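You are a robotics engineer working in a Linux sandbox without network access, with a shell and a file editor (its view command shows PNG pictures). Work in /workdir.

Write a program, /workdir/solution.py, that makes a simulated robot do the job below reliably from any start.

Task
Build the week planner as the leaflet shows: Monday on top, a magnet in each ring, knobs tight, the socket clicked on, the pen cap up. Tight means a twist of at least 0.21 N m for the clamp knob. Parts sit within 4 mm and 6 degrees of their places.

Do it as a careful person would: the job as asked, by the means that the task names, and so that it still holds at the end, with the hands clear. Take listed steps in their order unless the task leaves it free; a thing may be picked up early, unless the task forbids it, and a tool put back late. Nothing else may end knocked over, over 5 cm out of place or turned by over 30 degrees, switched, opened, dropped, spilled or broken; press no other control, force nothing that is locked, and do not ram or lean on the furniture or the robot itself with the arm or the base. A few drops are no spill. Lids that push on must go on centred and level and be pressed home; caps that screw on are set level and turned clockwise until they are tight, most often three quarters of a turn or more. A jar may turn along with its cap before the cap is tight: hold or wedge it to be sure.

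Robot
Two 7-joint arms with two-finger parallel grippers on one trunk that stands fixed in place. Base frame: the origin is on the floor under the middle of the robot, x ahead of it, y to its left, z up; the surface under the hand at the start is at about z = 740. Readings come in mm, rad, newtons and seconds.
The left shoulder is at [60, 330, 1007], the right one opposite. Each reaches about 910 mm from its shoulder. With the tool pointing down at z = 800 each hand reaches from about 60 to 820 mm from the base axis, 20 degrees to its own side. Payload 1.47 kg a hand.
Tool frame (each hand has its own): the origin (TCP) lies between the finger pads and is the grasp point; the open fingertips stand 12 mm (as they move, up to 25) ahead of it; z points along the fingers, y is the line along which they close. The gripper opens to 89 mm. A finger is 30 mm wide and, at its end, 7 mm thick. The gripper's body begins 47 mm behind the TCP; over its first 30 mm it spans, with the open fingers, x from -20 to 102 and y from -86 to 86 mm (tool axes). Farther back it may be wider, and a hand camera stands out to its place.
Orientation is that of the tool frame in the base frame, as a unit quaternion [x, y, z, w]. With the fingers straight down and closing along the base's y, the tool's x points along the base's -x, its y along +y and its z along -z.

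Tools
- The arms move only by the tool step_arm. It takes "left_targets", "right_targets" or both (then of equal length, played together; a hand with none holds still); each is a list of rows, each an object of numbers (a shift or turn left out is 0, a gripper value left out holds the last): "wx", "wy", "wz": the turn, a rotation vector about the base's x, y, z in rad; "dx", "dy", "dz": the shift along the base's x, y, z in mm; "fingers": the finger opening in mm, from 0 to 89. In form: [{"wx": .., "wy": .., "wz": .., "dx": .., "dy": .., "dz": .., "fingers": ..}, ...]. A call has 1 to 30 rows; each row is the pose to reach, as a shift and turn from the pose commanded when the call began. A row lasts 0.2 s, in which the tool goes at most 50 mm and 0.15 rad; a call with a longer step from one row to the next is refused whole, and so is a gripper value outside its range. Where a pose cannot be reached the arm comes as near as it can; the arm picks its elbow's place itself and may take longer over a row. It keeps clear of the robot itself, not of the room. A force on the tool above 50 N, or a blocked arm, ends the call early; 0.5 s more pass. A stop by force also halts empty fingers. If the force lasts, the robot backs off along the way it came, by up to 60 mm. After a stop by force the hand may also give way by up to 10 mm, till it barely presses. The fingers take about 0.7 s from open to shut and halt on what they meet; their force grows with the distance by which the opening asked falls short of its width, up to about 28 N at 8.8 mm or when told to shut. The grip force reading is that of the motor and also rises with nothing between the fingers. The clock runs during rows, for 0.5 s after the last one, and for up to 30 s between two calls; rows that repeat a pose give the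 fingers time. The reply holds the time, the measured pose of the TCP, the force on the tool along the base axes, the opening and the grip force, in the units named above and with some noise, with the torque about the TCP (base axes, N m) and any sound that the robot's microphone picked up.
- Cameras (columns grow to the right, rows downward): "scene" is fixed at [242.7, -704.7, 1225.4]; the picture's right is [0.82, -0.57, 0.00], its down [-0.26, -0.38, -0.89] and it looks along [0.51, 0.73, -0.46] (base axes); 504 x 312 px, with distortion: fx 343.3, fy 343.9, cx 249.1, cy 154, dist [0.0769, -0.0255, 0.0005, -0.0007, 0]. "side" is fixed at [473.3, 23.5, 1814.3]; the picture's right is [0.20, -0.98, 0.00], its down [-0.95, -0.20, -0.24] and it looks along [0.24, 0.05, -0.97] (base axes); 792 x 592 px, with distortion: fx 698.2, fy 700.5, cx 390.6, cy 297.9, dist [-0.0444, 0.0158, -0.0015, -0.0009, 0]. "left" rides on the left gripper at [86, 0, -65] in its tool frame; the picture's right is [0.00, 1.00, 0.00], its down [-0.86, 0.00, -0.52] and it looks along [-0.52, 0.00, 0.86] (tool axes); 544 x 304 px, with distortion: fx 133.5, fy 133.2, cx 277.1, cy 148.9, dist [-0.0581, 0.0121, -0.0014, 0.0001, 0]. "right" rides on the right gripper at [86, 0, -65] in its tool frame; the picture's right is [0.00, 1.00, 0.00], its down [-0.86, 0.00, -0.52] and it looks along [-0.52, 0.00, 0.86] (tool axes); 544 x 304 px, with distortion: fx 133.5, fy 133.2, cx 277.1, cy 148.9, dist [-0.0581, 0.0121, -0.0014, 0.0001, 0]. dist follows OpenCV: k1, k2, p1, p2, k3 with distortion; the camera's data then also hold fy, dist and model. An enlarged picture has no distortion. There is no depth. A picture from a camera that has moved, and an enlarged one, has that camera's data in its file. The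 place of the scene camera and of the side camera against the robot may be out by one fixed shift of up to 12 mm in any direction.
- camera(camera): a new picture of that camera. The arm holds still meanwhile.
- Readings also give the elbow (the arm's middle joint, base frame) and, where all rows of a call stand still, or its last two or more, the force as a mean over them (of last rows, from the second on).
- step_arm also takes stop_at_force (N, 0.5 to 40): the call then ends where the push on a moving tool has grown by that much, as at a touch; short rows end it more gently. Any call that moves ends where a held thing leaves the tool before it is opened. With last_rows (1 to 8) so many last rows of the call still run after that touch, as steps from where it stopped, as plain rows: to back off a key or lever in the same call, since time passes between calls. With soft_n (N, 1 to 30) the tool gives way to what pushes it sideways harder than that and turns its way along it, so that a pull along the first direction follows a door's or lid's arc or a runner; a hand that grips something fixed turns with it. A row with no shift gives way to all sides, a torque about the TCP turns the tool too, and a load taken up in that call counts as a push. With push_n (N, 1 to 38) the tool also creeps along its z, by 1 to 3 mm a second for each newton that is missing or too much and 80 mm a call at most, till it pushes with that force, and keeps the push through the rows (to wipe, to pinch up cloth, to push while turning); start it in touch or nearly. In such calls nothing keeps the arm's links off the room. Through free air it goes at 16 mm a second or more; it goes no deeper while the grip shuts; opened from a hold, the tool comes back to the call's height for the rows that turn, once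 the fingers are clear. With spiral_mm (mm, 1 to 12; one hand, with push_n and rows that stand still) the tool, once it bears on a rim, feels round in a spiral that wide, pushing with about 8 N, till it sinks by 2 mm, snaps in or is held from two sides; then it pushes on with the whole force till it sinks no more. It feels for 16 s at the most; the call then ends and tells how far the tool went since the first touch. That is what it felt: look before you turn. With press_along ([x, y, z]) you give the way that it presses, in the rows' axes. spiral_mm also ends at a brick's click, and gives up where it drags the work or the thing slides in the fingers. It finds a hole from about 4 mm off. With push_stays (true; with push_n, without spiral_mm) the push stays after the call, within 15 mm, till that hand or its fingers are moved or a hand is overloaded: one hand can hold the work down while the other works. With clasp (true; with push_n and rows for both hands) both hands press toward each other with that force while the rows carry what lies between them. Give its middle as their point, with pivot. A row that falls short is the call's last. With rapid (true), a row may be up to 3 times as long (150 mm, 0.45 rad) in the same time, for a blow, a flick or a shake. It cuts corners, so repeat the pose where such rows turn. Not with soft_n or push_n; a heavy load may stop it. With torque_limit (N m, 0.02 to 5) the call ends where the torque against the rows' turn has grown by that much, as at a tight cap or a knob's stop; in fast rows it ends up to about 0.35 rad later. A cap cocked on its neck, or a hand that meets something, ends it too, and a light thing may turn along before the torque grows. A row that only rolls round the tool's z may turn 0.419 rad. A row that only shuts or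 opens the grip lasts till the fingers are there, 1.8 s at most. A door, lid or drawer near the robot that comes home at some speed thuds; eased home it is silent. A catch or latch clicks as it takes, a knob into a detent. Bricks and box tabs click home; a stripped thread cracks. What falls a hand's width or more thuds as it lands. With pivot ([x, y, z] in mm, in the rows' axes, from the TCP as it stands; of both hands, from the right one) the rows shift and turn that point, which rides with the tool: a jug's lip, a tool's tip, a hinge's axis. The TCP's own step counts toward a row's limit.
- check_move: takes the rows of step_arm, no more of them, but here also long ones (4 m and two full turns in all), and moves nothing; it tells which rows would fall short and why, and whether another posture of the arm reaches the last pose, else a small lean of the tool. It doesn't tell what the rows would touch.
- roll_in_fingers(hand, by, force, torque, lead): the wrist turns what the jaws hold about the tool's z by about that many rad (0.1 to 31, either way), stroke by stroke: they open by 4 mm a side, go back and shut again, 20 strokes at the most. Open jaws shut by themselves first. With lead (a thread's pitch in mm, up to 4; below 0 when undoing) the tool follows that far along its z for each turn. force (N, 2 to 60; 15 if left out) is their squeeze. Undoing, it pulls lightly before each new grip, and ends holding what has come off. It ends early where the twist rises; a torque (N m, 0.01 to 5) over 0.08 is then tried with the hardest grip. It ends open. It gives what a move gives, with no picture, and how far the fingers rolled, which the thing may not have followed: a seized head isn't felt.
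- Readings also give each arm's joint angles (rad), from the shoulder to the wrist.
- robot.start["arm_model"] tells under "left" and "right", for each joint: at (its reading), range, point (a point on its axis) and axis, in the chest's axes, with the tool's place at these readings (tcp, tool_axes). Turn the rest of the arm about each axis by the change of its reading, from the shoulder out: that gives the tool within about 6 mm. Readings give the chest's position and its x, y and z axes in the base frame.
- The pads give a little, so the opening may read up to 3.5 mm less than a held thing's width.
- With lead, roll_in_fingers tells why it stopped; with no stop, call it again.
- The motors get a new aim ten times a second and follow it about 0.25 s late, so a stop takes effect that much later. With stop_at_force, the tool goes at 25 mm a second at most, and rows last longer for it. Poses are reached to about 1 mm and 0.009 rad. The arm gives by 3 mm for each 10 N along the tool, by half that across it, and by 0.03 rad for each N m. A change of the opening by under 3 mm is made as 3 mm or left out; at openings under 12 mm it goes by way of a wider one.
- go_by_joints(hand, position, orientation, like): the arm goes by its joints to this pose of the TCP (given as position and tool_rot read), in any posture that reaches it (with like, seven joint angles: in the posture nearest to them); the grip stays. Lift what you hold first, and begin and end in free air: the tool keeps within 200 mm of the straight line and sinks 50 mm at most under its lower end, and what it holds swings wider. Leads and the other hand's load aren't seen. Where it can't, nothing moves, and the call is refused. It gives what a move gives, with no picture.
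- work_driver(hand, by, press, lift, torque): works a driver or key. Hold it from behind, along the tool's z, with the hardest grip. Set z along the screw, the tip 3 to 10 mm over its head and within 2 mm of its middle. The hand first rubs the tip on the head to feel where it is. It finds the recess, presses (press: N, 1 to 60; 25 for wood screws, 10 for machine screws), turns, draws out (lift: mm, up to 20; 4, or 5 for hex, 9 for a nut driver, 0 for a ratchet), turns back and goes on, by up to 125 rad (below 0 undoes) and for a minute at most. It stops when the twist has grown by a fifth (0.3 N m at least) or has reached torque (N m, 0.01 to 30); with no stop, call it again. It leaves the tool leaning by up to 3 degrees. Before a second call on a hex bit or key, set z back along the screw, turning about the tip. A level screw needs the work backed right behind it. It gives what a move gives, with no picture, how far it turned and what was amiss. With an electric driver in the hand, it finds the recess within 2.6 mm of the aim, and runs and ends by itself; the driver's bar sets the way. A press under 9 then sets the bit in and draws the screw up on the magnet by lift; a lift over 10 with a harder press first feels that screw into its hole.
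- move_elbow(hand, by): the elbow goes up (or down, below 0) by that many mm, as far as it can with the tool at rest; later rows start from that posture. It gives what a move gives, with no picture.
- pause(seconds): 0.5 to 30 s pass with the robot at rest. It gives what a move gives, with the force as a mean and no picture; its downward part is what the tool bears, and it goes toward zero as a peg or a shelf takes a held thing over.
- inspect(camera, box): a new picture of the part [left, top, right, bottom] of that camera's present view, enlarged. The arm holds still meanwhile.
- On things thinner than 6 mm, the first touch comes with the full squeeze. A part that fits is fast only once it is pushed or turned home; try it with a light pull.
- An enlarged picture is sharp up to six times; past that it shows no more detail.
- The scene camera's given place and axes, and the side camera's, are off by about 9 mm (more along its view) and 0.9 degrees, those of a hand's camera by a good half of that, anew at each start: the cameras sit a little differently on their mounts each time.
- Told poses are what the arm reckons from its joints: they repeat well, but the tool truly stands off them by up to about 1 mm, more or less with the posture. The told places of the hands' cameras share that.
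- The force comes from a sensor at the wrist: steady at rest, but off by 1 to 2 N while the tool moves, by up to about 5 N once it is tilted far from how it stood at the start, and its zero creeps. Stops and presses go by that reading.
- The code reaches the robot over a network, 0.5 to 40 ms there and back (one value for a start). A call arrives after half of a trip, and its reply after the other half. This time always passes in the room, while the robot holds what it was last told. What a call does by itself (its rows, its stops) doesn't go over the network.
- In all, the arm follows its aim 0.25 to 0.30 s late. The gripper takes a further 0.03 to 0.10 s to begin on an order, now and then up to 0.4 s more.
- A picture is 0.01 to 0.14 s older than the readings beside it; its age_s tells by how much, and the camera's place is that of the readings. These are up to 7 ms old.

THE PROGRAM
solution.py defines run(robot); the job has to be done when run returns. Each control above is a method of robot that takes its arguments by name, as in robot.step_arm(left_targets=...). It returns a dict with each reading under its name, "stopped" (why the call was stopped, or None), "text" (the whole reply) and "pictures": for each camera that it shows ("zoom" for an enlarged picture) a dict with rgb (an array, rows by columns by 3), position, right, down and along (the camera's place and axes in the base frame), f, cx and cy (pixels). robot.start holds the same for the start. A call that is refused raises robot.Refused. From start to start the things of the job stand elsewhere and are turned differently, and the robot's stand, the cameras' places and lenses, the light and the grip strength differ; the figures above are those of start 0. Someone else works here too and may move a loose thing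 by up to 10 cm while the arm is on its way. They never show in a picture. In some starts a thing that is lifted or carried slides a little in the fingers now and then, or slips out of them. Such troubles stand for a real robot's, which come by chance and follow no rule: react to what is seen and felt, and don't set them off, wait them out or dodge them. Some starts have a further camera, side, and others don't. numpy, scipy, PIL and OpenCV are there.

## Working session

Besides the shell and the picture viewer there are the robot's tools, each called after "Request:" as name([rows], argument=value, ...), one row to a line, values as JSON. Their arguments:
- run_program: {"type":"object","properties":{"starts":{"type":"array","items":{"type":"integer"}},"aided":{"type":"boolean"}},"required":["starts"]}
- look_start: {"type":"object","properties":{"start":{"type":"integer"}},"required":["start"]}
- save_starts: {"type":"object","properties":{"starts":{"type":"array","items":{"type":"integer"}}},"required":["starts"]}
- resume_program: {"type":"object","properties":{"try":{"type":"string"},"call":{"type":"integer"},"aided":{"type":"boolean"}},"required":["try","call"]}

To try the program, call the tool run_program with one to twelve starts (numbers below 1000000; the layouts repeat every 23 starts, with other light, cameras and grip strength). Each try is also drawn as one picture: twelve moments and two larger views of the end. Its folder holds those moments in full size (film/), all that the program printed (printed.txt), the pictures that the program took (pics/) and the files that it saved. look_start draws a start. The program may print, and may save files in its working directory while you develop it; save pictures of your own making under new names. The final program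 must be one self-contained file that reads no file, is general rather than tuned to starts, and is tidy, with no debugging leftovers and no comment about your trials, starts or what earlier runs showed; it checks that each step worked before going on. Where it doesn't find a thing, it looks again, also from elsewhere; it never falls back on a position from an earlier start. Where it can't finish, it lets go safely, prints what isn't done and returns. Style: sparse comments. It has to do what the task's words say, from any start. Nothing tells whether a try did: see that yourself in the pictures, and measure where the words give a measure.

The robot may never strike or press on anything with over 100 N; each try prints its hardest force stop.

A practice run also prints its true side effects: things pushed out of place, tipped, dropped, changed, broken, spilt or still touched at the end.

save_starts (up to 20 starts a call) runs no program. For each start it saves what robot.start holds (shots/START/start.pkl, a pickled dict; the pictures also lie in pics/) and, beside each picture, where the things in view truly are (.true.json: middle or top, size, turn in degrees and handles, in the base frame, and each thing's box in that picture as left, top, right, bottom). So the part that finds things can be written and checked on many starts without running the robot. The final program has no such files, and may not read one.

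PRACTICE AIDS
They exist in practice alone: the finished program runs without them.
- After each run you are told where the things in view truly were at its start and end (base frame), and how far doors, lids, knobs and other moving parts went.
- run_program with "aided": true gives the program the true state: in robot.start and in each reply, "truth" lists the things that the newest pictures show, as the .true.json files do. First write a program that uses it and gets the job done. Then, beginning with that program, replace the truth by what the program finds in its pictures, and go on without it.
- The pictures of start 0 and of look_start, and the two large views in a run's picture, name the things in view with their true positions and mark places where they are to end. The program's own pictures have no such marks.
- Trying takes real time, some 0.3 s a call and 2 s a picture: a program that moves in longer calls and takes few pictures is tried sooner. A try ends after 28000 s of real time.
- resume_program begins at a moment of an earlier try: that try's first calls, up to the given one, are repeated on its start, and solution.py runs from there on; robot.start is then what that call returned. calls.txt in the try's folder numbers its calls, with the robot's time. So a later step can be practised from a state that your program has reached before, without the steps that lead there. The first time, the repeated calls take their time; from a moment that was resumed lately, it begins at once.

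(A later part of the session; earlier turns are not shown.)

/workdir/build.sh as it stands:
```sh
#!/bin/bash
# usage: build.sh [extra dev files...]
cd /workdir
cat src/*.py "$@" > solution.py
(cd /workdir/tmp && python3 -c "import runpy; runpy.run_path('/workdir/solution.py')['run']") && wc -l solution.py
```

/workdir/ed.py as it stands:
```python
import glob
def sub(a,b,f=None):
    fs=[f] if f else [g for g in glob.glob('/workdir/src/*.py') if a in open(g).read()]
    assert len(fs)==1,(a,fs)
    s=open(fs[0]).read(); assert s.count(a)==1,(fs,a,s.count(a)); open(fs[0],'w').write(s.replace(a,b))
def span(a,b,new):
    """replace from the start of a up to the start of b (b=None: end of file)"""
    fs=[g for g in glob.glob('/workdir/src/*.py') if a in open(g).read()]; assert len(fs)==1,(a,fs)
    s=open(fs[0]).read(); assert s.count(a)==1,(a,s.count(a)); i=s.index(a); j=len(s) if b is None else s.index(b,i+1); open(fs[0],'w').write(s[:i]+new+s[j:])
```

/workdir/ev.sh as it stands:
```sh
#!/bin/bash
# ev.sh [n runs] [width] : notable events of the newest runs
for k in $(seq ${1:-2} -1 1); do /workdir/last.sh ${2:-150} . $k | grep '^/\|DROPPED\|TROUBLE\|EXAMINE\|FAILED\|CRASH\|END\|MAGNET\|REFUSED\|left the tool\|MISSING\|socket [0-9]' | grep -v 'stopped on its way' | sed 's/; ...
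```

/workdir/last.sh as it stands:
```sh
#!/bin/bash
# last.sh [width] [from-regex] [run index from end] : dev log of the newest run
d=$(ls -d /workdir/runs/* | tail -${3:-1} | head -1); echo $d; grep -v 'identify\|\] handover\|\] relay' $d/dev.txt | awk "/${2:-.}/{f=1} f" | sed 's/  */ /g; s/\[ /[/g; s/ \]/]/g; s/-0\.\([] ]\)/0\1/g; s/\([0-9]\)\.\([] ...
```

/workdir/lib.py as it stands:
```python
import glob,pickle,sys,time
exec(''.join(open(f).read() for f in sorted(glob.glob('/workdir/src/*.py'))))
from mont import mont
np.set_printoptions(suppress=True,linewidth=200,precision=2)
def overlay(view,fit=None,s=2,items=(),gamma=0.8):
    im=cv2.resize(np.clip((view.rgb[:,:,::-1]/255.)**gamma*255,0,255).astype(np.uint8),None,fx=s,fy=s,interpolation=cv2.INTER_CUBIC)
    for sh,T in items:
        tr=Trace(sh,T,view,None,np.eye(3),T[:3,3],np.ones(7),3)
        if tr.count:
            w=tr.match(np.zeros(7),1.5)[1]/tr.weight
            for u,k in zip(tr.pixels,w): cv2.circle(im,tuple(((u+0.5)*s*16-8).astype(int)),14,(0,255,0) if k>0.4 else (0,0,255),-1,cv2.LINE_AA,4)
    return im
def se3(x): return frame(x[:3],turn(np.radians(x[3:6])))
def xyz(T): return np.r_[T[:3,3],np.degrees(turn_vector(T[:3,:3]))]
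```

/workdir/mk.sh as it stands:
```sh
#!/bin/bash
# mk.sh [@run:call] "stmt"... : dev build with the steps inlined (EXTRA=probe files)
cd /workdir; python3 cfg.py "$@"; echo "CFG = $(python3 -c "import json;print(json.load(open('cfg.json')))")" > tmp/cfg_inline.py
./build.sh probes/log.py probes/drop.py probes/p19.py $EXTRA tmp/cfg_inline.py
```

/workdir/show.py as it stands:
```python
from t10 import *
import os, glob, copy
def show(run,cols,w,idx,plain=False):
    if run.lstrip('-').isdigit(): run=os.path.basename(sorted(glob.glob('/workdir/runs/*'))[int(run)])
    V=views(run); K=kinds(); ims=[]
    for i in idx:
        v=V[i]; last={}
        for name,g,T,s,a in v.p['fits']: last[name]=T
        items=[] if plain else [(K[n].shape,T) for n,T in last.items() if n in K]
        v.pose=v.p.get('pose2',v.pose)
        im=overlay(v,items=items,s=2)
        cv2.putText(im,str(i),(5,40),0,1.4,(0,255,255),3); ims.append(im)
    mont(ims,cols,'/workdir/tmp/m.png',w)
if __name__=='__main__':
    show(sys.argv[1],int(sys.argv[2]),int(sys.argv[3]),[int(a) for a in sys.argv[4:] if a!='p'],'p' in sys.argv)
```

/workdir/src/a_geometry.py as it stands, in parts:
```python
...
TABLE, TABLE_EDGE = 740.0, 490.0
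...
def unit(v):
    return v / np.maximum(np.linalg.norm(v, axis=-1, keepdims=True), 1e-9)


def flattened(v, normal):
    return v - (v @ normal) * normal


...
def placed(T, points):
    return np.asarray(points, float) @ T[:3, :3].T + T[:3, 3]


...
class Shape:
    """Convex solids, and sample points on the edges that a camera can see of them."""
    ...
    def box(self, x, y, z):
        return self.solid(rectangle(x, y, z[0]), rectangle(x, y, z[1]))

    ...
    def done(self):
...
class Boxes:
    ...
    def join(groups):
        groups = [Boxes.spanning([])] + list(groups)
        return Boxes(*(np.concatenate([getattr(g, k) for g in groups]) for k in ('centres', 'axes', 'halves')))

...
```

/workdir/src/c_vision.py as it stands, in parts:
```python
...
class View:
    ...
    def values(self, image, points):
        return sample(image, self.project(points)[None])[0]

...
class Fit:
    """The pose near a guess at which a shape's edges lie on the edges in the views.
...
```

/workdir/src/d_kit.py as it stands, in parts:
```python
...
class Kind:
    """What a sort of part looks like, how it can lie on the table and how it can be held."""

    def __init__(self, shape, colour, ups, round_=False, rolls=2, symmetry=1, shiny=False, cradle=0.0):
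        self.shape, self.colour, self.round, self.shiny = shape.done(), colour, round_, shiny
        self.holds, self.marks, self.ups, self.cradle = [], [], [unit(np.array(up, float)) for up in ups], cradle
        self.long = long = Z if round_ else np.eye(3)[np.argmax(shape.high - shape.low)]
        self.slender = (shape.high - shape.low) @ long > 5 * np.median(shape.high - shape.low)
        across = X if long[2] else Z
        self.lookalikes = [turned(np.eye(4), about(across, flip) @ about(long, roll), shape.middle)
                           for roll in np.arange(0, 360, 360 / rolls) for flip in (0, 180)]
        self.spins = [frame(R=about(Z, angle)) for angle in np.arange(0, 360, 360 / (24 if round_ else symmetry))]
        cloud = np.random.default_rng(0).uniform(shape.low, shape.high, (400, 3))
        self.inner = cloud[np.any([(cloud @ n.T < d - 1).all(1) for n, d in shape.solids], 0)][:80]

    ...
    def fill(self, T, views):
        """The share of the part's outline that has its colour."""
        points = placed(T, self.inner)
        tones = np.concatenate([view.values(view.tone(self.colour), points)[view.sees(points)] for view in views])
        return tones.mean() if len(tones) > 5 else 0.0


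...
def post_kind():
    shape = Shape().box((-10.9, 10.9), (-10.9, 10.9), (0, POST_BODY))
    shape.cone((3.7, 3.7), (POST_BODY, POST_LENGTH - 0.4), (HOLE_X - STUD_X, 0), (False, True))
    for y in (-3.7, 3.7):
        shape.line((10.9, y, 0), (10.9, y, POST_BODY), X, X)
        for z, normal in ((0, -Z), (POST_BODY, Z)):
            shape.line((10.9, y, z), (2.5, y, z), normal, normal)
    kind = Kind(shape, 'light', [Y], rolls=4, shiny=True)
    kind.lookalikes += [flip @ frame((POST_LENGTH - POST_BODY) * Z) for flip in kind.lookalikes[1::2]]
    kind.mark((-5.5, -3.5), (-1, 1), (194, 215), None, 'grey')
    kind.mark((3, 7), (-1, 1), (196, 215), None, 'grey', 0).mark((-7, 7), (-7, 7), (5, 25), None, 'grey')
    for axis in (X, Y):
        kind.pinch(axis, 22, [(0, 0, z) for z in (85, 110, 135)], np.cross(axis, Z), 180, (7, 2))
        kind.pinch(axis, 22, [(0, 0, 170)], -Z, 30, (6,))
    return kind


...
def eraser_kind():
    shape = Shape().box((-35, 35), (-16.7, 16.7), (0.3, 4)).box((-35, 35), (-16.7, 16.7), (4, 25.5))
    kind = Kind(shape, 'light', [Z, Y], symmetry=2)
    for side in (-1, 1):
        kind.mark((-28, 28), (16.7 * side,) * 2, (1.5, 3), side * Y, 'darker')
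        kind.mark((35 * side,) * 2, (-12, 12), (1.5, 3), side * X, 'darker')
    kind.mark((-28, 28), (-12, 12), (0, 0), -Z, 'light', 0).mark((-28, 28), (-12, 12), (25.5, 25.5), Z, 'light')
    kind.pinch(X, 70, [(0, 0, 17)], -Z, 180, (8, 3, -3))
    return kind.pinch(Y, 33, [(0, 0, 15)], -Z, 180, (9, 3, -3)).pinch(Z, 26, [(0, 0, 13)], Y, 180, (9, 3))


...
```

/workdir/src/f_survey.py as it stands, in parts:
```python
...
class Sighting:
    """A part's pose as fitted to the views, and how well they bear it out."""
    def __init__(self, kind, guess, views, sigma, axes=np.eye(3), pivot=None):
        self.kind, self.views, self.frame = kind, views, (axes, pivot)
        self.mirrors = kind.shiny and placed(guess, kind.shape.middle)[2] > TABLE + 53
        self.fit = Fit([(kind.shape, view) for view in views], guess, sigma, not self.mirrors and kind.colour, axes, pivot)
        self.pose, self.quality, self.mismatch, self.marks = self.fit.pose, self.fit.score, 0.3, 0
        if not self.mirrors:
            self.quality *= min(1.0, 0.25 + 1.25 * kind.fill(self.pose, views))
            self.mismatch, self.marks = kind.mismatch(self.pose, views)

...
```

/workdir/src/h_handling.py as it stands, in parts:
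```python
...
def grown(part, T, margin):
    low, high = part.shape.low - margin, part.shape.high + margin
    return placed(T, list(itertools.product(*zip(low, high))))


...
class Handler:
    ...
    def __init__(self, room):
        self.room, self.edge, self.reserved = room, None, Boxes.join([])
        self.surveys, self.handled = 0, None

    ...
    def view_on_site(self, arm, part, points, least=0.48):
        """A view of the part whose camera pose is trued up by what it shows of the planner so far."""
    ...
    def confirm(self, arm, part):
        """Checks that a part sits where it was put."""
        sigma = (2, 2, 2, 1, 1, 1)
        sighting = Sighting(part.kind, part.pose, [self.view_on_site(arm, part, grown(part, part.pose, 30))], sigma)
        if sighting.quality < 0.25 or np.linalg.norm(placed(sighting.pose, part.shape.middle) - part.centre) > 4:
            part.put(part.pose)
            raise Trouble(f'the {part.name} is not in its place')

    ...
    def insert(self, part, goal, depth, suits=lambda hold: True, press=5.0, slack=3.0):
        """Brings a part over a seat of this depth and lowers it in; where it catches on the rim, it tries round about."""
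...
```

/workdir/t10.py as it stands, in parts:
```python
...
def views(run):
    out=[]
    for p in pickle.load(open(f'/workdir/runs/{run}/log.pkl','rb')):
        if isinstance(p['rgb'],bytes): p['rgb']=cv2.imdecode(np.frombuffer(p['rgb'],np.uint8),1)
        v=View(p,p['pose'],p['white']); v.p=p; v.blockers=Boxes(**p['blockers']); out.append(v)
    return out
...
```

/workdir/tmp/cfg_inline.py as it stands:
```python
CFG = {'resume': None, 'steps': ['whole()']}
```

View /workdir/tmp/m.png

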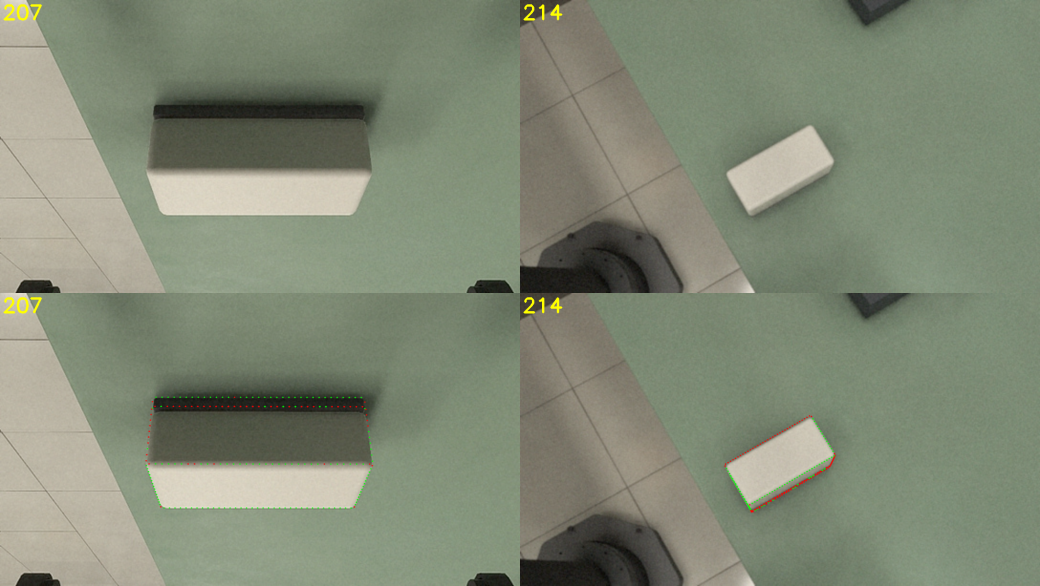

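```bash
cd /workdir && cat t10.py | cut -c1-220; cat > tmp/q2.py <<'E'
import sys; sys.path.insert(0,'/workdir')
from t10 import *
import glob,os
def mk(f,i,top=25.5):
    k=eraser_kind(); k.shape=Shape().box((-35+i,35-i),(-16.7+i,16.7-i),(0.3,f)).box((-35,35),(-16.7,16.7),(f,top)).done(); return k
VAR={'4,0':mk(4,0),'6,0':mk(6,0),'6,1':mk(6,1),'5,1':mk(5,1),'7,1':mk(7,1),'6,.5':mk(6,.5)}
rows=[]
for run in sorted(glob.glob('/workdir/runs/0[67][0129]_*'))[-8:]:
    V=views(os.path.basename(run))
    for n,v in enumerate(V):
        fits=[f for f in v.p['fits'] if f[0]=='eraser' and f[3] is not None and len(f[4])==0]
        if not fits: continue
        v.pose=v.p.get('pose2',v.pose); name,g,T,s,a=fits[0]; r=[]
        for k in VAR.values():
            for c in ('light',None):
                F=Fit([(k.shape,v)],g,s,c); r.append((F.score,np.linalg.norm(placed(F.pose,k.shape.middle)-placed(g,k.shape.middle))))
        rows.append(r); print(os.path.basename(run),n,'fill %.2f'%k.fill(T,[v]),' '.join('%.0f/%.1f'%(100*a,b) for a,b in r))
print(list(VAR)); print(np.mean(rows,0).T.round(2))
E
python3 tmp/q2.py
```

```text
from lib import *
def views(run):
    out=[]
    for p in pickle.load(open(f'/workdir/runs/{run}/log.pkl','rb')):
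        if isinstance(p['rgb'],bytes): p['rgb']=cv2.imdecode(np.frombuffer(p['rgb'],np.uint8),1)
        v=View(p,p['pose'],p['white']); v.p=p; v.blockers=Boxes(**p['blockers']); out.append(v)
    return out
def kinds(): return dict(base=base_kind(),post=post_kind(),rail=rail_kind(),knob=knob_kind(),magnet=magnet_kind(),eraser=eraser_kind(),socket=socket_kind(),pen=pen_kind(),**{c:strip_kind(c) for c in DAYS.values()})
def calib(V):
    mount=V[0].p['mount']; shots=[(finger_outline(v.p['w']),v) for v in V]
    for sigma in ((4, 4, 7, 0.6, 0.6, 0.6), (1, 1, 1.5, 0.4, 0.4, 0.4)):
        for _,v in shots: v.pose=mount; v.blockers=Boxes.join([])
        fit=Fit(shots,np.eye(4),sigma,axes=mount[:3,:3],pivot=mount[:3,3]); mount=inverse(fit.pose)@mount
    for v in V: v.pose=mount
    return mount,fit
if __name__=='__main__':
    L=views('011_start4'); ims=[]
    for i in (0,4,7,10):
        m,f=calib(L[i:i+3]); print(f.score,xyz(inverse(L[0 if i==0 else 4].p['mount'])@m)); ims+=[overlay(v,items=[(finger_outline(v.p['w']),np.eye(4))],s=1,gamma=0.6) for v in L[i:i+3]]
    mont(ims,3,'tmp/m.png',480)
069_start10 179 fill 0.48 35/1.7 57/2.0 37/1.7 69/1.7 40/1.6 62/1.6 39/1.8 60/1.6 41/1.5 62/1.7 37/1.6 70/2.1
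069_start10 185 fill 0.91 62/3.3 84/3.2 52/3.3 75/3.4 63/2.8 80/2.8 65/2.8 82/2.8 58/2.8 78/2.8 64/2.8 80/2.9
069_start20 229 fill 0.98 57/2.3 72/1.3 57/2.4 68/1.4 62/2.2 74/1.4 62/2.2 75/1.4 62/2.3 74/1.4 63/2.4 78/2.4
069_start20 233 fill 0.99 60/1.1 72/1.1 60/3.1 70/0.6 65/1.3 74/1.2 65/1.2 74/1.1 65/1.3 74/1.2 66/2.5 69/1.8
069_start20 234 fill 0.72 32/1.2 61/2.3 32/1.3 62/0.7 38/1.4 59/1.3 36/1.3 54/1.0 38/1.6 64/1.9 37/1.4 60/1.7
069_start20 240 fill 0.93 60/1.5 78/1.4 61/1.5 78/1.4 60/1.5 78/1.4 60/1.5 77/1.4 58/1.6 78/1.5 60/1.5 78/1.4
070_start2007 196 fill 0.92 37/1.5 55/1.4 41/1.5 65/1.4 43/1.5 58/1.6 41/1.6 55/1.6 46/1.6 44/1.6 42/1.6 60/1.3
070_start2007 202 fill 0.88 64/4.5 82/4.6 51/4.9 80/2.7 58/4.6 77/4.6 58/4.6 78/4.7 57/4.5 85/4.5 58/4.6 78/4.7
070_start2007 212 fill 0.96 28/2.0 40/1.9 28/2.0 40/1.9 28/2.0 40/1.9 28/2.0 41/2.0 28/2.0 41/2.0 28/2.0 40/1.9
070_start2007 220 fill 0.84 50/0.6 66/0.6 45/0.7 71/0.5 47/0.7 68/0.7 50/0.5 68/0.5 44/1.3 66/1.4 47/0.7 68/0.7
070_start2012 154 fill 0.44 37/1.5 65/2.4 37/1.5 74/1.4 45/1.7 65/1.6 45/1.7 64/1.6 45/1.8 71/1.8 38/1.4 75/1.3
070_start2012 160 fill 0.80 64/3.7 81/4.9 51/3.3 77/4.5 66/4.0 77/4.0 65/4.0 77/4.2 59/4.0 75/3.5 67/4.0 78/4.1
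071_start2015 187 fill 1.00 67/3.1 78/1.4 70/3.3 78/1.6 74/2.6 76/1.3 74/3.0 77/1.3 75/2.5 76/1.3 75/3.1 69/0.7
071_start2015 191 fill 1.00 78/1.7 82/1.7 76/1.3 80/1.3 78/0.9 79/0.8 78/1.1 79/1.1 78/0.6 79/0.5 79/0.8 81/0.7
071_start2015 192 fill 0.66 34/2.0 60/3.0 35/2.0 60/3.4 41/2.1 64/2.5 39/2.0 55/2.3 40/2.0 65/2.7 40/2.1 62/2.4
071_start2015 198 fill 0.58 41/2.1 74/1.4 41/1.1 79/1.4 44/1.0 76/1.1 48/1.2 74/1.5 43/1.1 74/1.5 44/1.0 75/1.1
072_start3 202 fill 0.98 67/0.9 80/1.1 67/0.9 80/1.1 67/0.9 80/1.1 67/0.9 80/1.1 67/0.9 80/1.1 67/0.9 80/1.1
072_start3 206 fill 1.00 78/1.2 78/1.2 78/1.2 78/1.2 78/1.2 78/1.2 78/1.2 78/1.2 78/1.2 78/1.2 78/1.2 78/1.2
072_start3 207 fill 0.42 38/1.5 64/2.4 41/1.6 78/1.5 46/1.5 71/1.5 45/1.6 62/2.3 44/1.5 62/2.1 41/1.6 75/1.5
072_start3 217 fill 0.43 37/1.6 68/1.8 39/1.6 76/1.5 43/1.8 68/1.7 42/1.8 69/2.3 43/1.9 63/2.0 39/1.8 76/1.1
072_start3 227 fill 0.43 37/1.6 62/1.8 39/1.6 75/1.7 43/1.8 66/2.0 41/1.6 59/1.6 41/1.5 61/2.1 39/1.9 71/1.1
072_start3 237 fill 0.43 35/2.1 58/2.8 38/2.2 73/2.3 41/2.4 66/2.6 40/2.3 63/2.5 39/2.1 52/2.1 38/2.4 67/1.9
072_start3 247 fill 0.43 36/1.9 60/2.7 39/2.2 70/2.0 43/2.2 69/2.5 43/2.2 66/1.4 42/2.1 58/2.4 39/2.2 68/1.5
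072_start3 257 fill 0.44 36/0.9 66/1.9 38/1.6 71/1.0 42/1.9 67/2.0 41/2.0 65/2.1 42/2.0 46/1.9 38/1.8 71/0.5
072_start3 263 fill 0.82 53/1.6 68/0.6 54/1.6 68/0.6 54/1.6 68/0.6 53/1.5 68/0.6 53/1.6 68/0.6 54/1.6 68/0.6
072_start7 238 fill 1.00 74/1.7 77/1.6 74/1.7 77/1.6 74/1.7 77/1.6 74/1.7 77/1.6 74/1.7 77/1.6 74/1.7 77/1.6
072_start7 242 fill 1.00 75/1.0 75/1.0 75/1.0 75/1.0 75/1.0 75/1.0 75/1.0 75/1.0 75/1.0 75/1.0 75/1.0 75/1.0
072_start7 243 fill 0.67 32/1.1 54/2.9 33/1.0 59/3.0 38/1.0 50/1.0 37/1.1 48/1.2 40/1.3 59/1.4 38/1.1 49/1.4
072_start7 249 fill 0.80 54/0.2 72/0.4 52/0.5 82/1.0 56/0.1 76/0.1 46/1.2 72/0.4 52/0.3 77/0.5 56/0.1 73/0.3
['4,0', '6,0', '6,1', '5,1', '7,1', '6,.5']
[[0.5  0.69 0.5  0.72 0.54 0.7  0.53 0.68 0.53 0.68 0.52 0.71]
 [1.76 1.96 1.84 1.68 1.76 1.69 1.81 1.7  1.78 1.77 1.82 1.58]]
```

```bash
cd /workdir && python3 - <<'E'
from ed import *
sub("""    def __init__(self, shape, colour, ups, round_=False, rolls=2, symmetry=1, shiny=False, cradle=0.0):
        self.shape, self.colour, self.round, self.shiny = shape.done(), colour, round_, shiny
""","""    def __init__(self, shape, colour, ups, round_=False, rolls=2, symmetry=1, finish='plain', cradle=0.0):
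        self.shape, self.colour, self.round, self.finish = shape.done(), colour, round_, finish
""")
sub("rolls=4, shiny=True)","rolls=4, finish='shiny')")
sub("""    shape = Shape().box((-35, 35), (-16.7, 16.7), (0.3, 4)).box((-35, 35), (-16.7, 16.7), (4, 25.5))
    kind = Kind(shape, 'light', [Z, Y], symmetry=2)
""","""    shape = Shape().box((-34.6, 34.6), (-16.3, 16.3), (0.3, 6)).box((-35, 35), (-16.7, 16.7), (6, 25.5))
    kind = Kind(shape, 'light', [Z, Y], symmetry=2, finish='two-tone')
""")
sub("(16.7 * side,) * 2, (1.5, 3)","(16.7 * side,) * 2, (2.5, 4)")
sub("(-12, 12), (1.5, 3)","(-12, 12), (2.5, 4)")
sub("""        self.mirrors = kind.shiny and placed(guess, kind.shape.middle)[2] > TABLE + 53
        self.fit = Fit([(kind.shape, view) for view in views], guess, sigma, not self.mirrors and kind.colour, axes, pivot)
""","""        self.mirrors = kind.finish == 'shiny' and placed(guess, kind.shape.middle)[2] > TABLE + 53
        colour = None if self.mirrors or kind.finish == 'two-tone' else kind.colour
        self.fit = Fit([(kind.shape, view) for view in views], guess, sigma, colour, axes, pivot)
""")
sub("""        sigma = (2, 2, 2, 1, 1, 1)
        sighting = Sighting(part.kind, part.pose, [self.view_on_site(arm, part, grown(part, part.pose, 30))], sigma)
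        if sighting.quality < 0.25 or np.linalg.norm(placed(sighting.pose, part.shape.middle) - part.centre) > 4:
""","""        view = self.view_on_site(arm, part, grown(part, part.pose, 30))
        sighting = Sighting(part.kind, part.pose, [view], (2, 2, 2, 1, 1, 1))
        miss = flattened(placed(sighting.pose, part.shape.middle) - part.centre, unit(view.eye - part.centre))
        if sighting.quality < 0.25 or np.linalg.norm(miss) > 4:
""")
E
cat t13.py | cut -c1-200; sed -n '/\[420\] TROUBLE/,/\[520\]/p' runs/072_start7/dev.txt | grep -v ' see ' | ./sq | cut -c1-200 | head; grep -n 'found\|TAKE magnet' runs/072_start7/dev.txt | ./sq | cut -c1-150 | head -14
```

```text
from t12 import *
import json
def truth(n):
    out={}
    for f in glob.glob(f'/workdir/shots/{n%23}/pics/*.true.json'):
        d=json.load(open(f)); d=d if isinstance(d,list) else d.get('things',d)
        for t in d:
            out[tuple(t['centre'])]=t
    return out
def check(run,verbose=False):
    n=int(run.split('start')[1]); V=views(run)
    idx=[i for i,v in enumerate(V) if abs(v.p['tool'][2,3]-1020)<3][:6]
    if not idx: return
    job,vs,chart=offline(run,idx); t0=time.time(); job.identify(job.room.parts,{p:None for p in job.room.parts},vs); P=np.array(list(truth(n)))
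    out=[]
    for p in job.room.parts:
        if p.pose is None: out.append(p.name+' MISSING'); continue
        d=np.linalg.norm(P-p.centre,axis=1).min(); R=p.pose[:3,:3]; nm=p.name.split()[-1]
        ok={'base':R[1,0]<-.8,'post':R[0,2]>.9 and R[1,0]<-.9,'rail':abs(R[2,2])>.9,'strip':R[1,0]<-.8 and R[2,2]>.9,'pen':R[1,2]<-.9}.get(nm,R[2,2]>.9)
        if not ok or (d>3.5 and nm not in('knob','socket')): out.append(f'{p.name} d{d:.1f} x{R[:,0].round(1)} z{R[:,2].round(1)}')
    print(run,'%.0fs'%(time.time()-t0),'; '.join(out))
if __name__=='__main__':
    for run in sys.argv[1:]: check(run)
[420] TROUBLE the Wednesday strip has slipped out
[449] EXAMINE Wednesday strip True [733 579 743] up [0 -1 0.01] moved [2 1] q [0.75] [79, 80, 81] true[0 0 -0.2] y-91 t90 mm 0.00 18s
[449] found 73 78 19.9 Wedn [733 579 743]; magn MISSING
[472] found 73 91 2.0 magn [534 -97 752]
[472] handover Wednesday strip left c8.6 h[60 -23 15] o38 [732 519 766] z[0.01 0 -1] x[0 1 0] -> [554 14 907] z[0.5 -0.7 -0.51] x[0.7 0 0.7] + right c5.9 h[-37 0 38] o26 [626 -14 973] z[0.76 0.63 -0.1
[472] TAKE Wednesday strip left c8.6 h[60 -23 15] o38 [732 519 766] z[0.01 0 -1] x[0 1 0] -> [554 14 907] z[0.5 -0.7 -0.51] x[0.7 0 0.7]
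[484] held 30.0 true[0.2 -0.5 -0.9] y-91 t90
[495] TAKE Wednesday strip right c5.9 h[-37 0 38] o26 [626 -14 973] z[0.76 0.63 -0.13] x[0.4 -0.3 0.9] -> [644 56 878] z[0 0.5 -0.87] x[0 0.9 0.5]
[510] held 6.0 true[-1.1 0.2 -0.7] y-179 t58
[518] site 100 q 0.77 n 576 d [0.57 1.25 -1.18] [0.06 0.32 -0.18] eye [408 21 964]
2:[32] found 8 13 9.7 base [699 54 761]; head [666 -284 750]; post [697 -227 751]; post [714 -153 751]; Frid [728 360 759]; Thur [551 374 755]; Wedn [
4:[32] TAKE magnet right c2.9 h[0 0 33] o36 [555 -9 774] z[0 0 -1] x[1 0 0] -> [560 -180 773] z[0 0 -1] x[1 0.3 0]
13:[50] TAKE magnet left c3.2 h[0 0 33] o36 [559 147 774] z[0 0 -1] x[1 0.3 0] -> [520 220 773] z[0 0 -1] x[1 0 0]
82:[274] found 48 53 21.4 Frid [798 38 755]
125:[449] found 73 78 19.9 Wedn [733 579 743]; magn MISSING
126:[472] found 73 91 2.0 magn [534 -97 752]
271:[881] TAKE magnet left c4.7 h[0 0 33] o36 [531 47 773] z[0 0 -1] x[-0.9 -0.5 0] -> [709 -15 915] z[1 -0.04 -0.01] x[0 0 -1]
285:[939] TAKE magnet left c4.7 h[0 0 33] o36 [530 95 773] z[0 0 -1] x[-1 0 0] -> [708 21 885] z[1 -0.03 -0.01] x[0 0 -1]
300:[1014] TAKE magnet left c4.6 h[0 0 33] o36 [534 -97 774] z[0 0 -1] x[1 0 0] -> [706 -51 855] z[1 -0.04 -0.01] x[0 0 1]
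314:[1088] TAKE magnet left c4.5 h[0 0 33] o36 [580 220 773] z[0 0 -1] x[1 0.3 0] -> [705 -51 855] z[1 -0.04 -0.01] x[0 0 1]
327:[1121] TAKE magnet left c5.0 h[0 0 33] o36 [520 220 773] z[0 0 -1] x[1 0 0] -> [709 57 825] z[1 -0.04 -0.01] x[0 0 1]
340:[1158] TAKE magnet right c6.4 h[7 0 33] o36 [554 -180 773] z[0.17 0 -0.98] x[-1 0 -0.2] -> [707 -16 802] z[0.98 -0.04 -0.18] x[0.2 0 1]
352:[1207] TAKE magnet right c5.8 h[7 0 33] o36 [673 -180 773] z[0.17 0 -0.98] x[-1 0 -0.2] -> [708 -16 802] z[0.98 -0.04 -0.18] x[0.2 0 1]
364:[1250] TAKE magnet right c5.8 h[7 0 33] o36 [673 -180 773] z[0.17 0 -0.98] x[-1 0 -0.2] -> [707 -16 802] z[0.98 -0.04 -0.18] x[0.2 0 1]
```

```bash
cd /workdir && export OMP_NUM_THREADS=1 OPENBLAS_NUM_THREADS=1; ls runs | grep '^0\(4[1-6]\|69\|7[0-2]\)' | grep -v ^045 | xargs -P2 -n 10 python3 t13.py 2>&1 | cut -c1-200
```

```text
041_start3 9s Wednesday strip d1.0 x[ 0. -1. -0.] z[1. 0. 0.]
041_start8 9s post d32.7 x[ 0.  0. -1.] z[-1.  -0.1 -0. ]
042_start0 9s post d31.8 x[ 0.  0. -1.] z[-1.  -0.2 -0. ]
042_start7 9s Wednesday strip d2.5 x[-0. -1. -0.] z[ 1. -0.  0.]; Tuesday strip d1.4 x[ 0. -1. -0.] z[-1. -0.  0.]
Traceback (most recent call last):
  File "/workdir/t13.py", line 23, in <module>
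    for run in sys.argv[1:]: check(run)
                             ~~~~~^^^^^
  File "/workdir/t13.py", line 11, in check
    n=int(run.split('start')[1]); V=views(run)
                                    ~~~~~^^^^^
  File "/workdir/t10.py", line 4, in views
    for p in pickle.load(open(f'/workdir/runs/{run}/log.pkl','rb')):
                         ~~~~^^^^^^^^^^^^^^^^^^^^^^^^^^^^^^^^^^^^^
FileNotFoundError: [Errno 2] No such file or directory: '/workdir/runs/043_start3/log.pkl'
046_start13 9s Wednesday strip d4.4 x[-0. -1. -0.] z[-0. -0.  1.]; magnet d3.6 x[ 1. -0. -0.] z[0. 0. 1.]
046_start20 9s Wednesday strip d1.0 x[-0.1 -1.  -0. ] z[ 1.  -0.1  0. ]
069_start10 9s 
069_start20 9s post d33.2 x[ 0.  0. -1.] z[-1.   0.1 -0. ]; Wednesday strip d0.9 x[-0.1 -1.  -0. ] z[ 1.  -0.1  0. ]
070_start2007 8s 
070_start2012 8s magnet d8.0 x[ 1.  0. -0.] z[-0.  0. -1.]
071_start2015 8s 
071_start2018 8s 
072_start3 8s Wednesday strip d0.9 x[ 0. -1. -0.] z[1. 0. 0.]
072_start7 8s Wednesday strip d1.6 x[-0. -1. -0.] z[ 1. -0.  0.]; Tuesday strip d0.8 x[ 0. -1.  0.] z[-1. -0.  0.]
```

```bash
cd /workdir && ./mk.sh "whole()"; mkdir -p bak/src_14b && cp src/* bak/src_14b/
```

```text
2541 solution.py
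```

Request:
run_program(starts=[2010,2016,2017,2019], aided=true)

```text
start 2010: the program ran to its end; ended at 2098 s after 1495 calls; force stops 0; side effects: none; picture: runs/073_start2010/film.png
truly, at the start (base frame, mm): planner base middle [791.0, 38.0, 760.0], turned -88.0 degrees; grooved post middle [670.0, -137.0, 751.0], turned -85.0 degrees; grooved post middle [682.0, -205.0, 751.0], turned -98.0 degrees; head rail middle [751.0, -281.0, 750.0], turned 1.0 degrees; day strip middle [716.0, 355.0, 759.0], turned -90.0 degrees; pin magnet middle [682.0, 169.0, 751.0], turned -111.0 degrees; day strip middle [544.0, 331.0, 755.0], turned -88.0 degrees; pin magnet middle [674.0, 1.0, 751.0], turned -64.0 degrees; day strip middle [773.0, 369.0, 755.0], turned -91.0 degrees; pin magnet middle [519.0, 61.0, 751.0], turned -61.0 degrees; day strip middle [623.0, 358.0, 759.0], turned -92.0 degrees; pin magnet middle [554.0, 13.0, 751.0], turned -117.0 degrees; day strip middle [680.0, 355.0, 759.0], turned -90.0 degrees; pin magnet middle [663.0, 63.0, 751.0], turned -57.0 degrees; planner pen middle [825.0, 320.0, 751.0], turned -180.0 degrees; mini eraser middle [829.0, -356.0, 753.0], turned 10.0 degrees
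truly, at the end (base frame, mm): planner base middle [724.0, 34.0, 760.0], turned -93.0 degrees; grooved post middle [738.0, -82.0, 856.0], turned 87.0 degrees; grooved post middle [749.0, 148.0, 856.0], turned -93.0 degrees; head rail middle [743.0, 33.0, 944.0], turned 87.0 degrees; day strip middle [744.0, 33.0, 795.0], turned -92.0 degrees; pin magnet middle [728.0, -1.0, 796.0], turned -93.0 degrees; day strip middle [744.0, 34.0, 825.0], turned -93.0 degrees; pin magnet middle [729.0, 36.0, 884.0], turned -93.0 degrees; day strip middle [744.0, 34.0, 855.0], turned -93.0 degrees; pin magnet middle [727.0, -2.0, 876.0], turned -92.0 degrees; day strip middle [743.0, 34.0, 885.0], turned -93.0 degrees; pin magnet middle [726.0, -36.0, 856.0], turned -91.0 degrees; day strip middle [743.0, 34.0, 915.0], turned -93.0 degrees; pin magnet middle [731.0, 72.0, 825.0], turned -93.0 degrees; planner pen middle [684.0, -76.0, 835.0], turned -63.0 degrees; mini eraser middle [696.0, 94.0, 761.0], turned 87.0 degrees
The week planner is built.

start 2016: the program ran to its end; ended at 2377 s after 1864 calls; force stops 0; side effects: none; picture: runs/073_start2016/film.png
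truly, at the start (base frame, mm): planner base middle [692.0, 75.0, 760.0], turned -79.0 degrees; grooved post middle [612.0, -155.0, 751.0], turned -80.0 degrees; grooved post middle [750.0, -226.0, 751.0], turned -89.0 degrees; head rail middle [660.0, -275.0, 750.0], turned 4.0 degrees; day strip middle [716.0, 355.0, 759.0], turned -90.0 degrees; pin magnet middle [567.0, 199.0, 751.0], turned -72.0 degrees; day strip middle [556.0, 358.0, 755.0], turned -70.0 degrees; pin magnet middle [514.0, 53.0, 751.0], turned -81.0 degrees; day strip middle [859.0, 265.0, 755.0], turned -89.0 degrees; pin magnet middle [558.0, 48.0, 751.0], turned -90.0 degrees; day strip middle [626.0, 372.0, 759.0], turned -87.0 degrees; pin magnet middle [536.0, 0.0, 751.0], turned -80.0 degrees; day strip middle [680.0, 355.0, 759.0], turned -90.0 degrees; pin magnet middle [510.0, -73.0, 751.0], turned -87.0 degrees; planner pen middle [825.0, 320.0, 751.0], turned -180.0 degrees; mini eraser middle [781.0, -349.0, 753.0], turned -2.0 degrees
truly, at the end (base frame, mm): planner base middle [724.0, 36.0, 760.0], turned -93.0 degrees; grooved post middle [739.0, -80.0, 856.0], turned 87.0 degrees; grooved post middle [750.0, 150.0, 856.0], turned -94.0 degrees; head rail middle [744.0, 35.0, 944.0], turned 87.0 degrees; day strip middle [744.0, 35.0, 795.0], turned -93.0 degrees; pin magnet middle [732.0, 73.0, 825.0], turned -93.0 degrees; day strip middle [745.0, 34.0, 825.0], turned -93.0 degrees; pin magnet middle [730.0, 38.0, 885.0], turned 88.0 degrees; day strip middle [745.0, 35.0, 855.0], turned -93.0 degrees; pin magnet middle [727.0, -35.0, 856.0], turned -93.0 degrees; day strip middle [744.0, 36.0, 885.0], turned -93.0 degrees; pin magnet middle [728.0, 1.0, 916.0],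 turned -93.0 degrees; day strip middle [744.0, 36.0, 915.0], turned -93.0 degrees; pin magnet middle [728.0, 1.0, 796.0], turned 88.0 degrees; planner pen middle [683.0, -75.0, 835.0], turned -63.0 degrees; mini eraser middle [697.0, 96.0, 761.0], turned 87.0 degrees
The week planner is built.

start 2017: the program ran to its end; ended at 1765 s after 1328 calls; force stops 0; side effects: none; picture: runs/073_start2017/film.png
truly, at the start (base frame, mm): planner base middle [721.0, 75.0, 760.0], turned -76.0 degrees; grooved post middle [740.0, -115.0, 751.0], turned -85.0 degrees; grooved post middle [615.0, -215.0, 751.0], turned -93.0 degrees; head rail middle [696.0, -272.0, 750.0], turned -2.0 degrees; day strip middle [788.0, 375.0, 755.0], turned -93.0 degrees; pin magnet middle [537.0, 165.0, 751.0], turned -98.0 degrees; day strip middle [578.0, 382.0, 755.0], turned -101.0 degrees; pin magnet middle [531.0, 100.0, 751.0], turned -81.0 degrees; day strip middle [752.0, 355.0, 759.0], turned -90.0 degrees; pin magnet middle [532.0, 57.0, 751.0], turned -99.0 degrees; day strip middle [644.0, 355.0, 759.0], turned -90.0 degrees; pin magnet middle [554.0, -21.0, 751.0], turned -102.0 degrees; day strip middle [680.0, 355.0, 759.0], turned -90.0 degrees; pin magnet middle [581.0, -129.0, 751.0], turned -113.0 degrees; planner pen middle [825.0, 320.0, 751.0], turned -180.0 degrees; mini eraser middle [836.0, -363.0, 753.0], turned 19.0 degrees
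truly, at the end (base frame, mm): planner base middle [727.0, 62.0, 760.0], turned -93.0 degrees; grooved post middle [742.0, -54.0, 856.0], turned 87.0 degrees; grooved post middle [752.0, 176.0, 856.0], turned -92.0 degrees; head rail middle [747.0, 61.0, 944.0], turned 87.0 degrees; day strip middle [748.0, 61.0, 795.0], turned -93.0 degrees; pin magnet middle [735.0, 100.0, 827.0], turned -92.0 degrees; day strip middle [747.0, 62.0, 825.0], turned -93.0 degrees; pin magnet middle [733.0, 62.0, 887.0], turned -93.0 degrees; day strip middle [747.0, 61.0, 855.0], turned -93.0 degrees; pin magnet middle [731.0, 27.0, 915.0], turned 88.0 degrees; day strip middle [747.0, 61.0, 885.0], turned -92.0 degrees; pin magnet middle [732.0, 26.0, 797.0], turned 87.0 degrees; day strip middle [747.0, 61.0, 915.0], turned -93.0 degrees; pin magnet middle [730.0, -9.0, 857.0], turned -92.0 degrees; planner pen middle [688.0, -48.0, 835.0], turned -63.0 degrees; mini eraser middle [700.0, 123.0, 761.0], turned 87.0 degrees
The week planner is built.

start 2019: the program ran to its end; ended at 1886 s after 1425 calls; force stops 0; side effects: none; picture: runs/073_start2019/film.png
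truly, at the start (base frame, mm): planner base middle [692.0, 52.0, 760.0], turned -85.0 degrees; grooved post middle [634.0, -132.0, 751.0], turned -95.0 degrees; grooved post middle [772.0, -213.0, 751.0], turned -91.0 degrees; head rail middle [733.0, -279.0, 750.0], turned 7.0 degrees; day strip middle [717.0, 334.0, 759.0], turned -90.0 degrees; pin magnet middle [547.0, 174.0, 751.0], turned -120.0 degrees; day strip middle [522.0, 356.0, 755.0], turned -90.0 degrees; pin magnet middle [512.0, 122.0, 751.0], turned -74.0 degrees; day strip middle [785.0, 399.0, 755.0], turned -89.0 degrees; pin magnet middle [517.0, -20.0, 751.0], turned -85.0 degrees; day strip middle [598.0, 359.0, 759.0], turned -68.0 degrees; pin magnet middle [542.0, 35.0, 751.0], turned -76.0 degrees; day strip middle [680.0, 355.0, 759.0], turned -90.0 degrees; pin magnet middle [560.0, -58.0, 751.0], turned -76.0 degrees; planner pen middle [825.0, 320.0, 751.0], turned -180.0 degrees; mini eraser middle [834.0, -353.0, 753.0], turned 29.0 degrees
truly, at the end (base frame, mm): planner base middle [718.0, 42.0, 760.0], turned -91.0 degrees; grooved post middle [736.0, -73.0, 856.0], turned 89.0 degrees; grooved post middle [739.0, 157.0, 856.0], turned -92.0 degrees; head rail middle [737.0, 42.0, 944.0], turned 89.0 degrees; day strip middle [737.0, 42.0, 795.0], turned -91.0 degrees; pin magnet middle [722.0, 7.0, 797.0], turned -95.0 degrees; day strip middle [738.0, 41.0, 825.0], turned -91.0 degrees; pin magnet middle [724.0, 78.0, 825.0], turned -91.0 degrees; day strip middle [738.0, 42.0, 855.0], turned -91.0 degrees; pin magnet middle [723.0, 45.0, 885.0], turned -91.0 degrees; day strip middle [737.0, 43.0, 885.0], turned -91.0 degrees; pin magnet middle [722.0, 9.0, 914.0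], turned 89.0 degrees; day strip middle [737.0, 43.0, 915.0], turned -91.0 degrees; pin magnet middle [722.0, -29.0, 857.0], turned -90.0 degrees; planner pen middle [681.0, -69.0, 835.0], turned -57.0 degrees; mini eraser middle [688.0, 102.0, 761.0], turned 89.0 degrees
The week planner is built.
```

```bash
cd /workdir; ./ev.sh 4 400 | ./sq | grep -v 'row 3 (left hand)\|socket 1' | sed 's/ g-*[0-9.]* F/ /g; s/ base true.*//' | cut -c1-220 | head -70
```

```text
/workdir/runs/073_start2010
[153] EXAMINE base True [711 35 761] up [0 0 1] moved [1 0] q [0.6] [41, 42, 43] true[0 -0.6 -0.5] y-85 t0 mm 0.30 10s
[165] EXAMINE magnet True [581 -380 751] up [0 0 1] moved [23 180] q [0.59] [44, 45, 46] true[0.3 -0.2 0.7] y144 t0 mm 0.30 12s
[191] TROUBLE the post lies another way round
[224] EXAMINE post True [671 -137 752] up [0 -1 0] moved [1 0] q [0.51] [59, 60, 61] true[-0.6 -0.3 -0.6] y-85 t90 mm 0.14 23s
[768] TROUBLE the knob is not between the fingers
[793] EXAMINE knob True [523 325 747] up [0 0 1] moved [0 70] q [0.5] [134, 135, 136] mm 0.30 10s
[936] MAGNET 4 L33- 0.2,0.2 - 0.6,-0.7 ON 0.5,-1.1 P0.7,-0.9 [-11.7 -0.6 2] t91
[976] MAGNET 3 R33ON 0.5,-1.8 P0.4,-1.4 [-12.1 -0.6 -1.1] t90
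[1037] MAGNET 2 R33- 0.8,0.3 ON 0.6,-1.7 P0.8,-1.2 [-11.3 0.3 1] t91
[1074] MAGNET 1 R33ON 0.5,-3.4 P0.6,-2.5 [-11.4 0.4 -0.1] t90
[1281] MAGNET 0 R33- 0.2,-0.2 R33- 0.0,-0.2 R33- -0.1,-0.1 R33- 0.2,-0.1 R33ON 0.1,-2.3 P0.8,-1.3 [-11.4 0.3 1] t90
[1495] END t 2098 real 2114
/workdir/runs/073_start2016
[843] MAGNET 4 L33- 1.2,-1.0 - 1.4,-1.7 - 1.0,-0.7 R33- 0.9,0.2 - 1.1,-1.2 ON 0.1,-0.6 P-0.2,-0.4 [-11.9 -0.1 0.9] t91
[848] TROUBLE the magnet is not where it was
[876] EXAMINE magnet True [532 57 751] up [0 0 1] moved [1 0] q [0.58] [123, 124, 125] true[-0.4 0.2 0.7] y-75 t0 mm 0.30 12s
[1418] MAGNET 3 L33- 2.1,-0.4 - 2.0,-0.5 - 0.6,-0.1 R33- 0.3,0.0 - 1.9,-0.7 - 0.4,-0.4 R33- 0.2,0.2 - 0.9,-0.4 - 0.1,0.3 R33- 2.1,-0.6 - 2.1,-0.8 - 0.5,0.3 R33- 0.3,-0.2 - 0.4,-0.3 - 0.1,0.1 R33- 0.7,0.2 - 0.1,-0.1 - -0.
[1473] MAGNET 2 R33- 0.7,-0.1 ON 0.3,-1.7 P0.3,-1.6 [-11.4 0.8 0.9] t90
[1530] MAGNET 1 L33- 2.2,-0.5 ON -2.4,-3.4 P-3.4,-3.3 [-11.2 0.9 0.9] t90
[1653] MAGNET 0 R33- 1.5,-2.4 R33- -0.1,0.2 R33ON -0.1,-2.9 P0.4,-1.7 [-11.4 0.8 0.9] t90
[1864] END t 2377 real 2523
/workdir/runs/073_start2017
[681] TROUBLE the magnet is not where it was
[706] EXAMINE magnet True [632 54 751] up [0 0 1] moved [1 76] q [0.58] [106, 107, 108] true[0.2 -0.4 0.7] y-90 t0 mm 0.30 10s
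[957] MAGNET 4 R33- 0.3,0.3 - 0.5,-0.1 - 0.5,-0.6 R33- 0.7,-0.7 - 0.9,-0.6 - 0.5,-0.9 R33- 0.2,0.1 - 0.6,-0.2 ON 0.5,-1.0 P0.3,-0.4 [-11.4 1.8 -0.2] t90
[1007] MAGNET 3 R33- -0.0,-0.3 ON 0.6,-2.7 P0.4,-2.4 [-11 1.4 2] t90
[1044] MAGNET 2 R33ON 0.8,-2.1 P0.7,-1.7 [-10.7 1.3 1.7] t90
[1080] MAGNET 1 L33ON 0.3,-2.6 P0.4,-1.7 [-11.7 0.4 2.1] t90
[1119] MAGNET 0 R33ON -0.2,-2.1 P1.2,-0.9 [-11.3 0.8 1.8] t90
[1328] END t 1765 real 1853
/workdir/runs/073_start2019
[709] TROUBLE the magnet is not where it was
[732] EXAMINE magnet True [625 35 751] up [0 0 1] moved [0 13] q [0.61] [111, 112, 113] true[-0.1 0.1 0.7] y-65 t0 mm 0.30 11s
[854] MAGNET 4 R33- 0.1,-0.1 - 0.3,0.0 - 2.0,-0.1 R33ON 0.6,-1.1 P0.6,-0.3 [-11.8 2 -1] t90
[885] MAGNET 3 R33ON 0.3,-2.0 P0.3,-1.0 [-12 1 -0.1] t90
[920] MAGNET 2 R33ON 0.1,-1.8 P0.6,0.0 [-11.6 -1.5 2] t90
[955] MAGNET 1 L33ON 0.7,-2.2 P1.6,-1.4 [-11.4 -1.5 -0.1] t90
[1212] MAGNET 0 R33- 2.5,-0.7 R33- 0.3,0.0 R33- 1.2,0.1 R33- 0.3,-0.1 R33- 1.8,0.0 R33ON -0.0,-2.5 P0.4,-1.4 [-11.5 -0.5 2] t90
[1425] END t 1886 real 1922
```

```bash
cd /workdir && awk '/STEP 15/,/STEP 19/' runs/073_start2010/dev.txt | grep -v ' see \|held' | ./sq | cut -c1-170 | head -30
```

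```text
[937] STEP 15 the Tuesday magnet t 1428 real 1405
[937] TAKE magnet right c4.8 h[0 0 33] o36 [521 -160 773] z[0 0 -1] x[-0.5 0.9 0] -> [709 36 885] z[1 -0.04 0] x[0 0 -1]
[957] site 159 q 0.76 n 564 d [-0.15 -0.93 0.5] [-0.1 -0.43 -0.23] eye [609 42 803]
[976] site 160 q 0.76 n 386 d [0.26 0.12 0.39] [-0.11 -0.46 0.1] eye [646 40 803]
[976] MAGNET 3 R33ON g-1.5 F0.5,-1.8 P0.4,-1.4 [-12.1 -0.6 -1.1] t90 base true[-0.2 0.4 -0.2] y-92 t0
[977] STEP 16 the Wednesday magnet t 1471 real 1447
[977] TAKE magnet right c4.9 h[0 0 33] o36 [561 -240 773] z[0 0 -1] x[0.7 0.7 0] -> [706 -36 855] z[1 -0.04 0] x[0 0 1]
[996] site 165 q 0.66 n 489 d [-0.17 0.13 0.05] [0.05 -0.03 0.32] eye [606 -34 939]
[1014] site 166 q 0.66 n 487 d [-0.49 -0.07 -0.32] [0.01 -0.02 -0.46] eye [611 -34 939]
[1037] site 167 q 0.60 n 424 d [0.32 -0.02 -0.33] [0.25 -0.1 0.26] eye [642 -35 939]
[1037] MAGNET 2 R33- g-0.4 F0.8,0.3 ON g-1.6 F0.6,-1.7 P0.8,-1.2 [-11.3 0.3 1] t91 base true[0.2 0.4 -0.2] y-92 t0
[1038] STEP 17 the Thursday magnet t 1526 real 1514
[1038] TAKE magnet right c5.3 h[0 0 33] o36 [641 -340 773] z[0 0 -1] x[1 0 0] -> [710 72 825] z[1 -0.04 0] x[0 0 1]
[1056] site 172 q 0.69 n 474 d [0.46 0.03 0] [0.07 -0.1 -0.05] eye [610 74 908]
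[1074] site 173 q 0.64 n 389 d [-0.92 -0.03 0.59] [0.12 -0.47 0.04] eye [647 73 909]
[1074] MAGNET 1 R33ON g-0.6 F0.5,-3.4 P0.6,-2.5 [-11.4 0.4 -0.1] t90 base true[0.7 0.4 -0.2] y-92 t0
[1075] STEP 18 the Friday magnet t 1564 real 1553
[1075] TAKE magnet right c6.3 h[7 0 33] o36 [574 -378 773] z[0.17 -0.04 -0.98] x[-1 0.2 -0.2] -> [707 0 802] z[0.98 -0.04 -0.17] x[0.2 0 1]
[1096] site 178 q 0.67 n 456 d [0.39 0.12 0.08] [-0.05 -0.13 -0.02] eye [622 1 895]
[1125] TAKE magnet right c5.8 h[7 0 33] o36 [670 -160 773] z[0.17 0 -0.98] x[-1 0 -0.2] -> [708 0 802] z[0.98 -0.04 -0.17] x[0.2 0 1]
[1141] site 185 q 0.63 n 456 d [1.43 -1.62 -0.72] [0.31 0.35 0.43] eye [623 1 895]
[1167] TAKE magnet right c5.8 h[7 0 33] o36 [673 -160 773] z[0.18 0 -0.98] x[-1 0 -0.2] -> [709 -2 802] z[0.98 -0.03 -0.17] x[0.2 0 1]
[1183] site 192 q 0.64 n 472 d [-0.23 0.31 -0.89] [0.34 0.49 0.11] eye [624 -1 895]
[1206] TAKE magnet right c5.8 h[7 0 33] o36 [673 -160 773] z[0.18 0 -0.98] x[-1 0 -0.2] -> [709 -2 802] z[0.98 -0.03 -0.17] x[0.2 0 1]
[1222] site 199 q 0.64 n 473 d [-0.46 -0.58 -0.71] [0.45 0.26 -0.11] eye [624 -1 896]
[1248] TAKE magnet right c5.8 h[7 0 33] o36 [671 -160 773] z[0.17 0 -0.98] x[-1 0 -0.2] -> [708 -2 802] z[0.98 -0.03 -0.17] x[0.2 0 1]
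[1264] site 206 q 0.65 n 453 d [-1.86 1.76 0.37] [-0.01 -0.17 -0.67] eye [623 -1 896]
[1281] site 207 q 0.58 n 366 d [-0.47 -0.06 0.25] [0.05 -0.03 -0.23] eye [657 0 895]
[1281] MAGNET 0 R33- g-1.3 F0.2,-0.2 R33- g1.3 F0.0,-0.2 R33- g3.3 F-0.1,-0.1 R33- g1.4 F0.2,-0.1 R33ON g-0.3 F0.1,-2.3 P0.8,-1.3 [-11.4 0.3 1] t90 base true[0.6 0.3 -0.2
[1282] STEP 19 the eraser t 1817 real 1808
```

```bash
cd /workdir && python3 show.py 073_start2010 3 380 154 160 167 178 185 192 199 206 207 p; grep -n 'heard\|~' runs/073_start2010/dev.txt | awk -F'[][]' '$2>930' | cut -c1-200
```

```text
432:[1429]   ~ step_arm heard: snap
```

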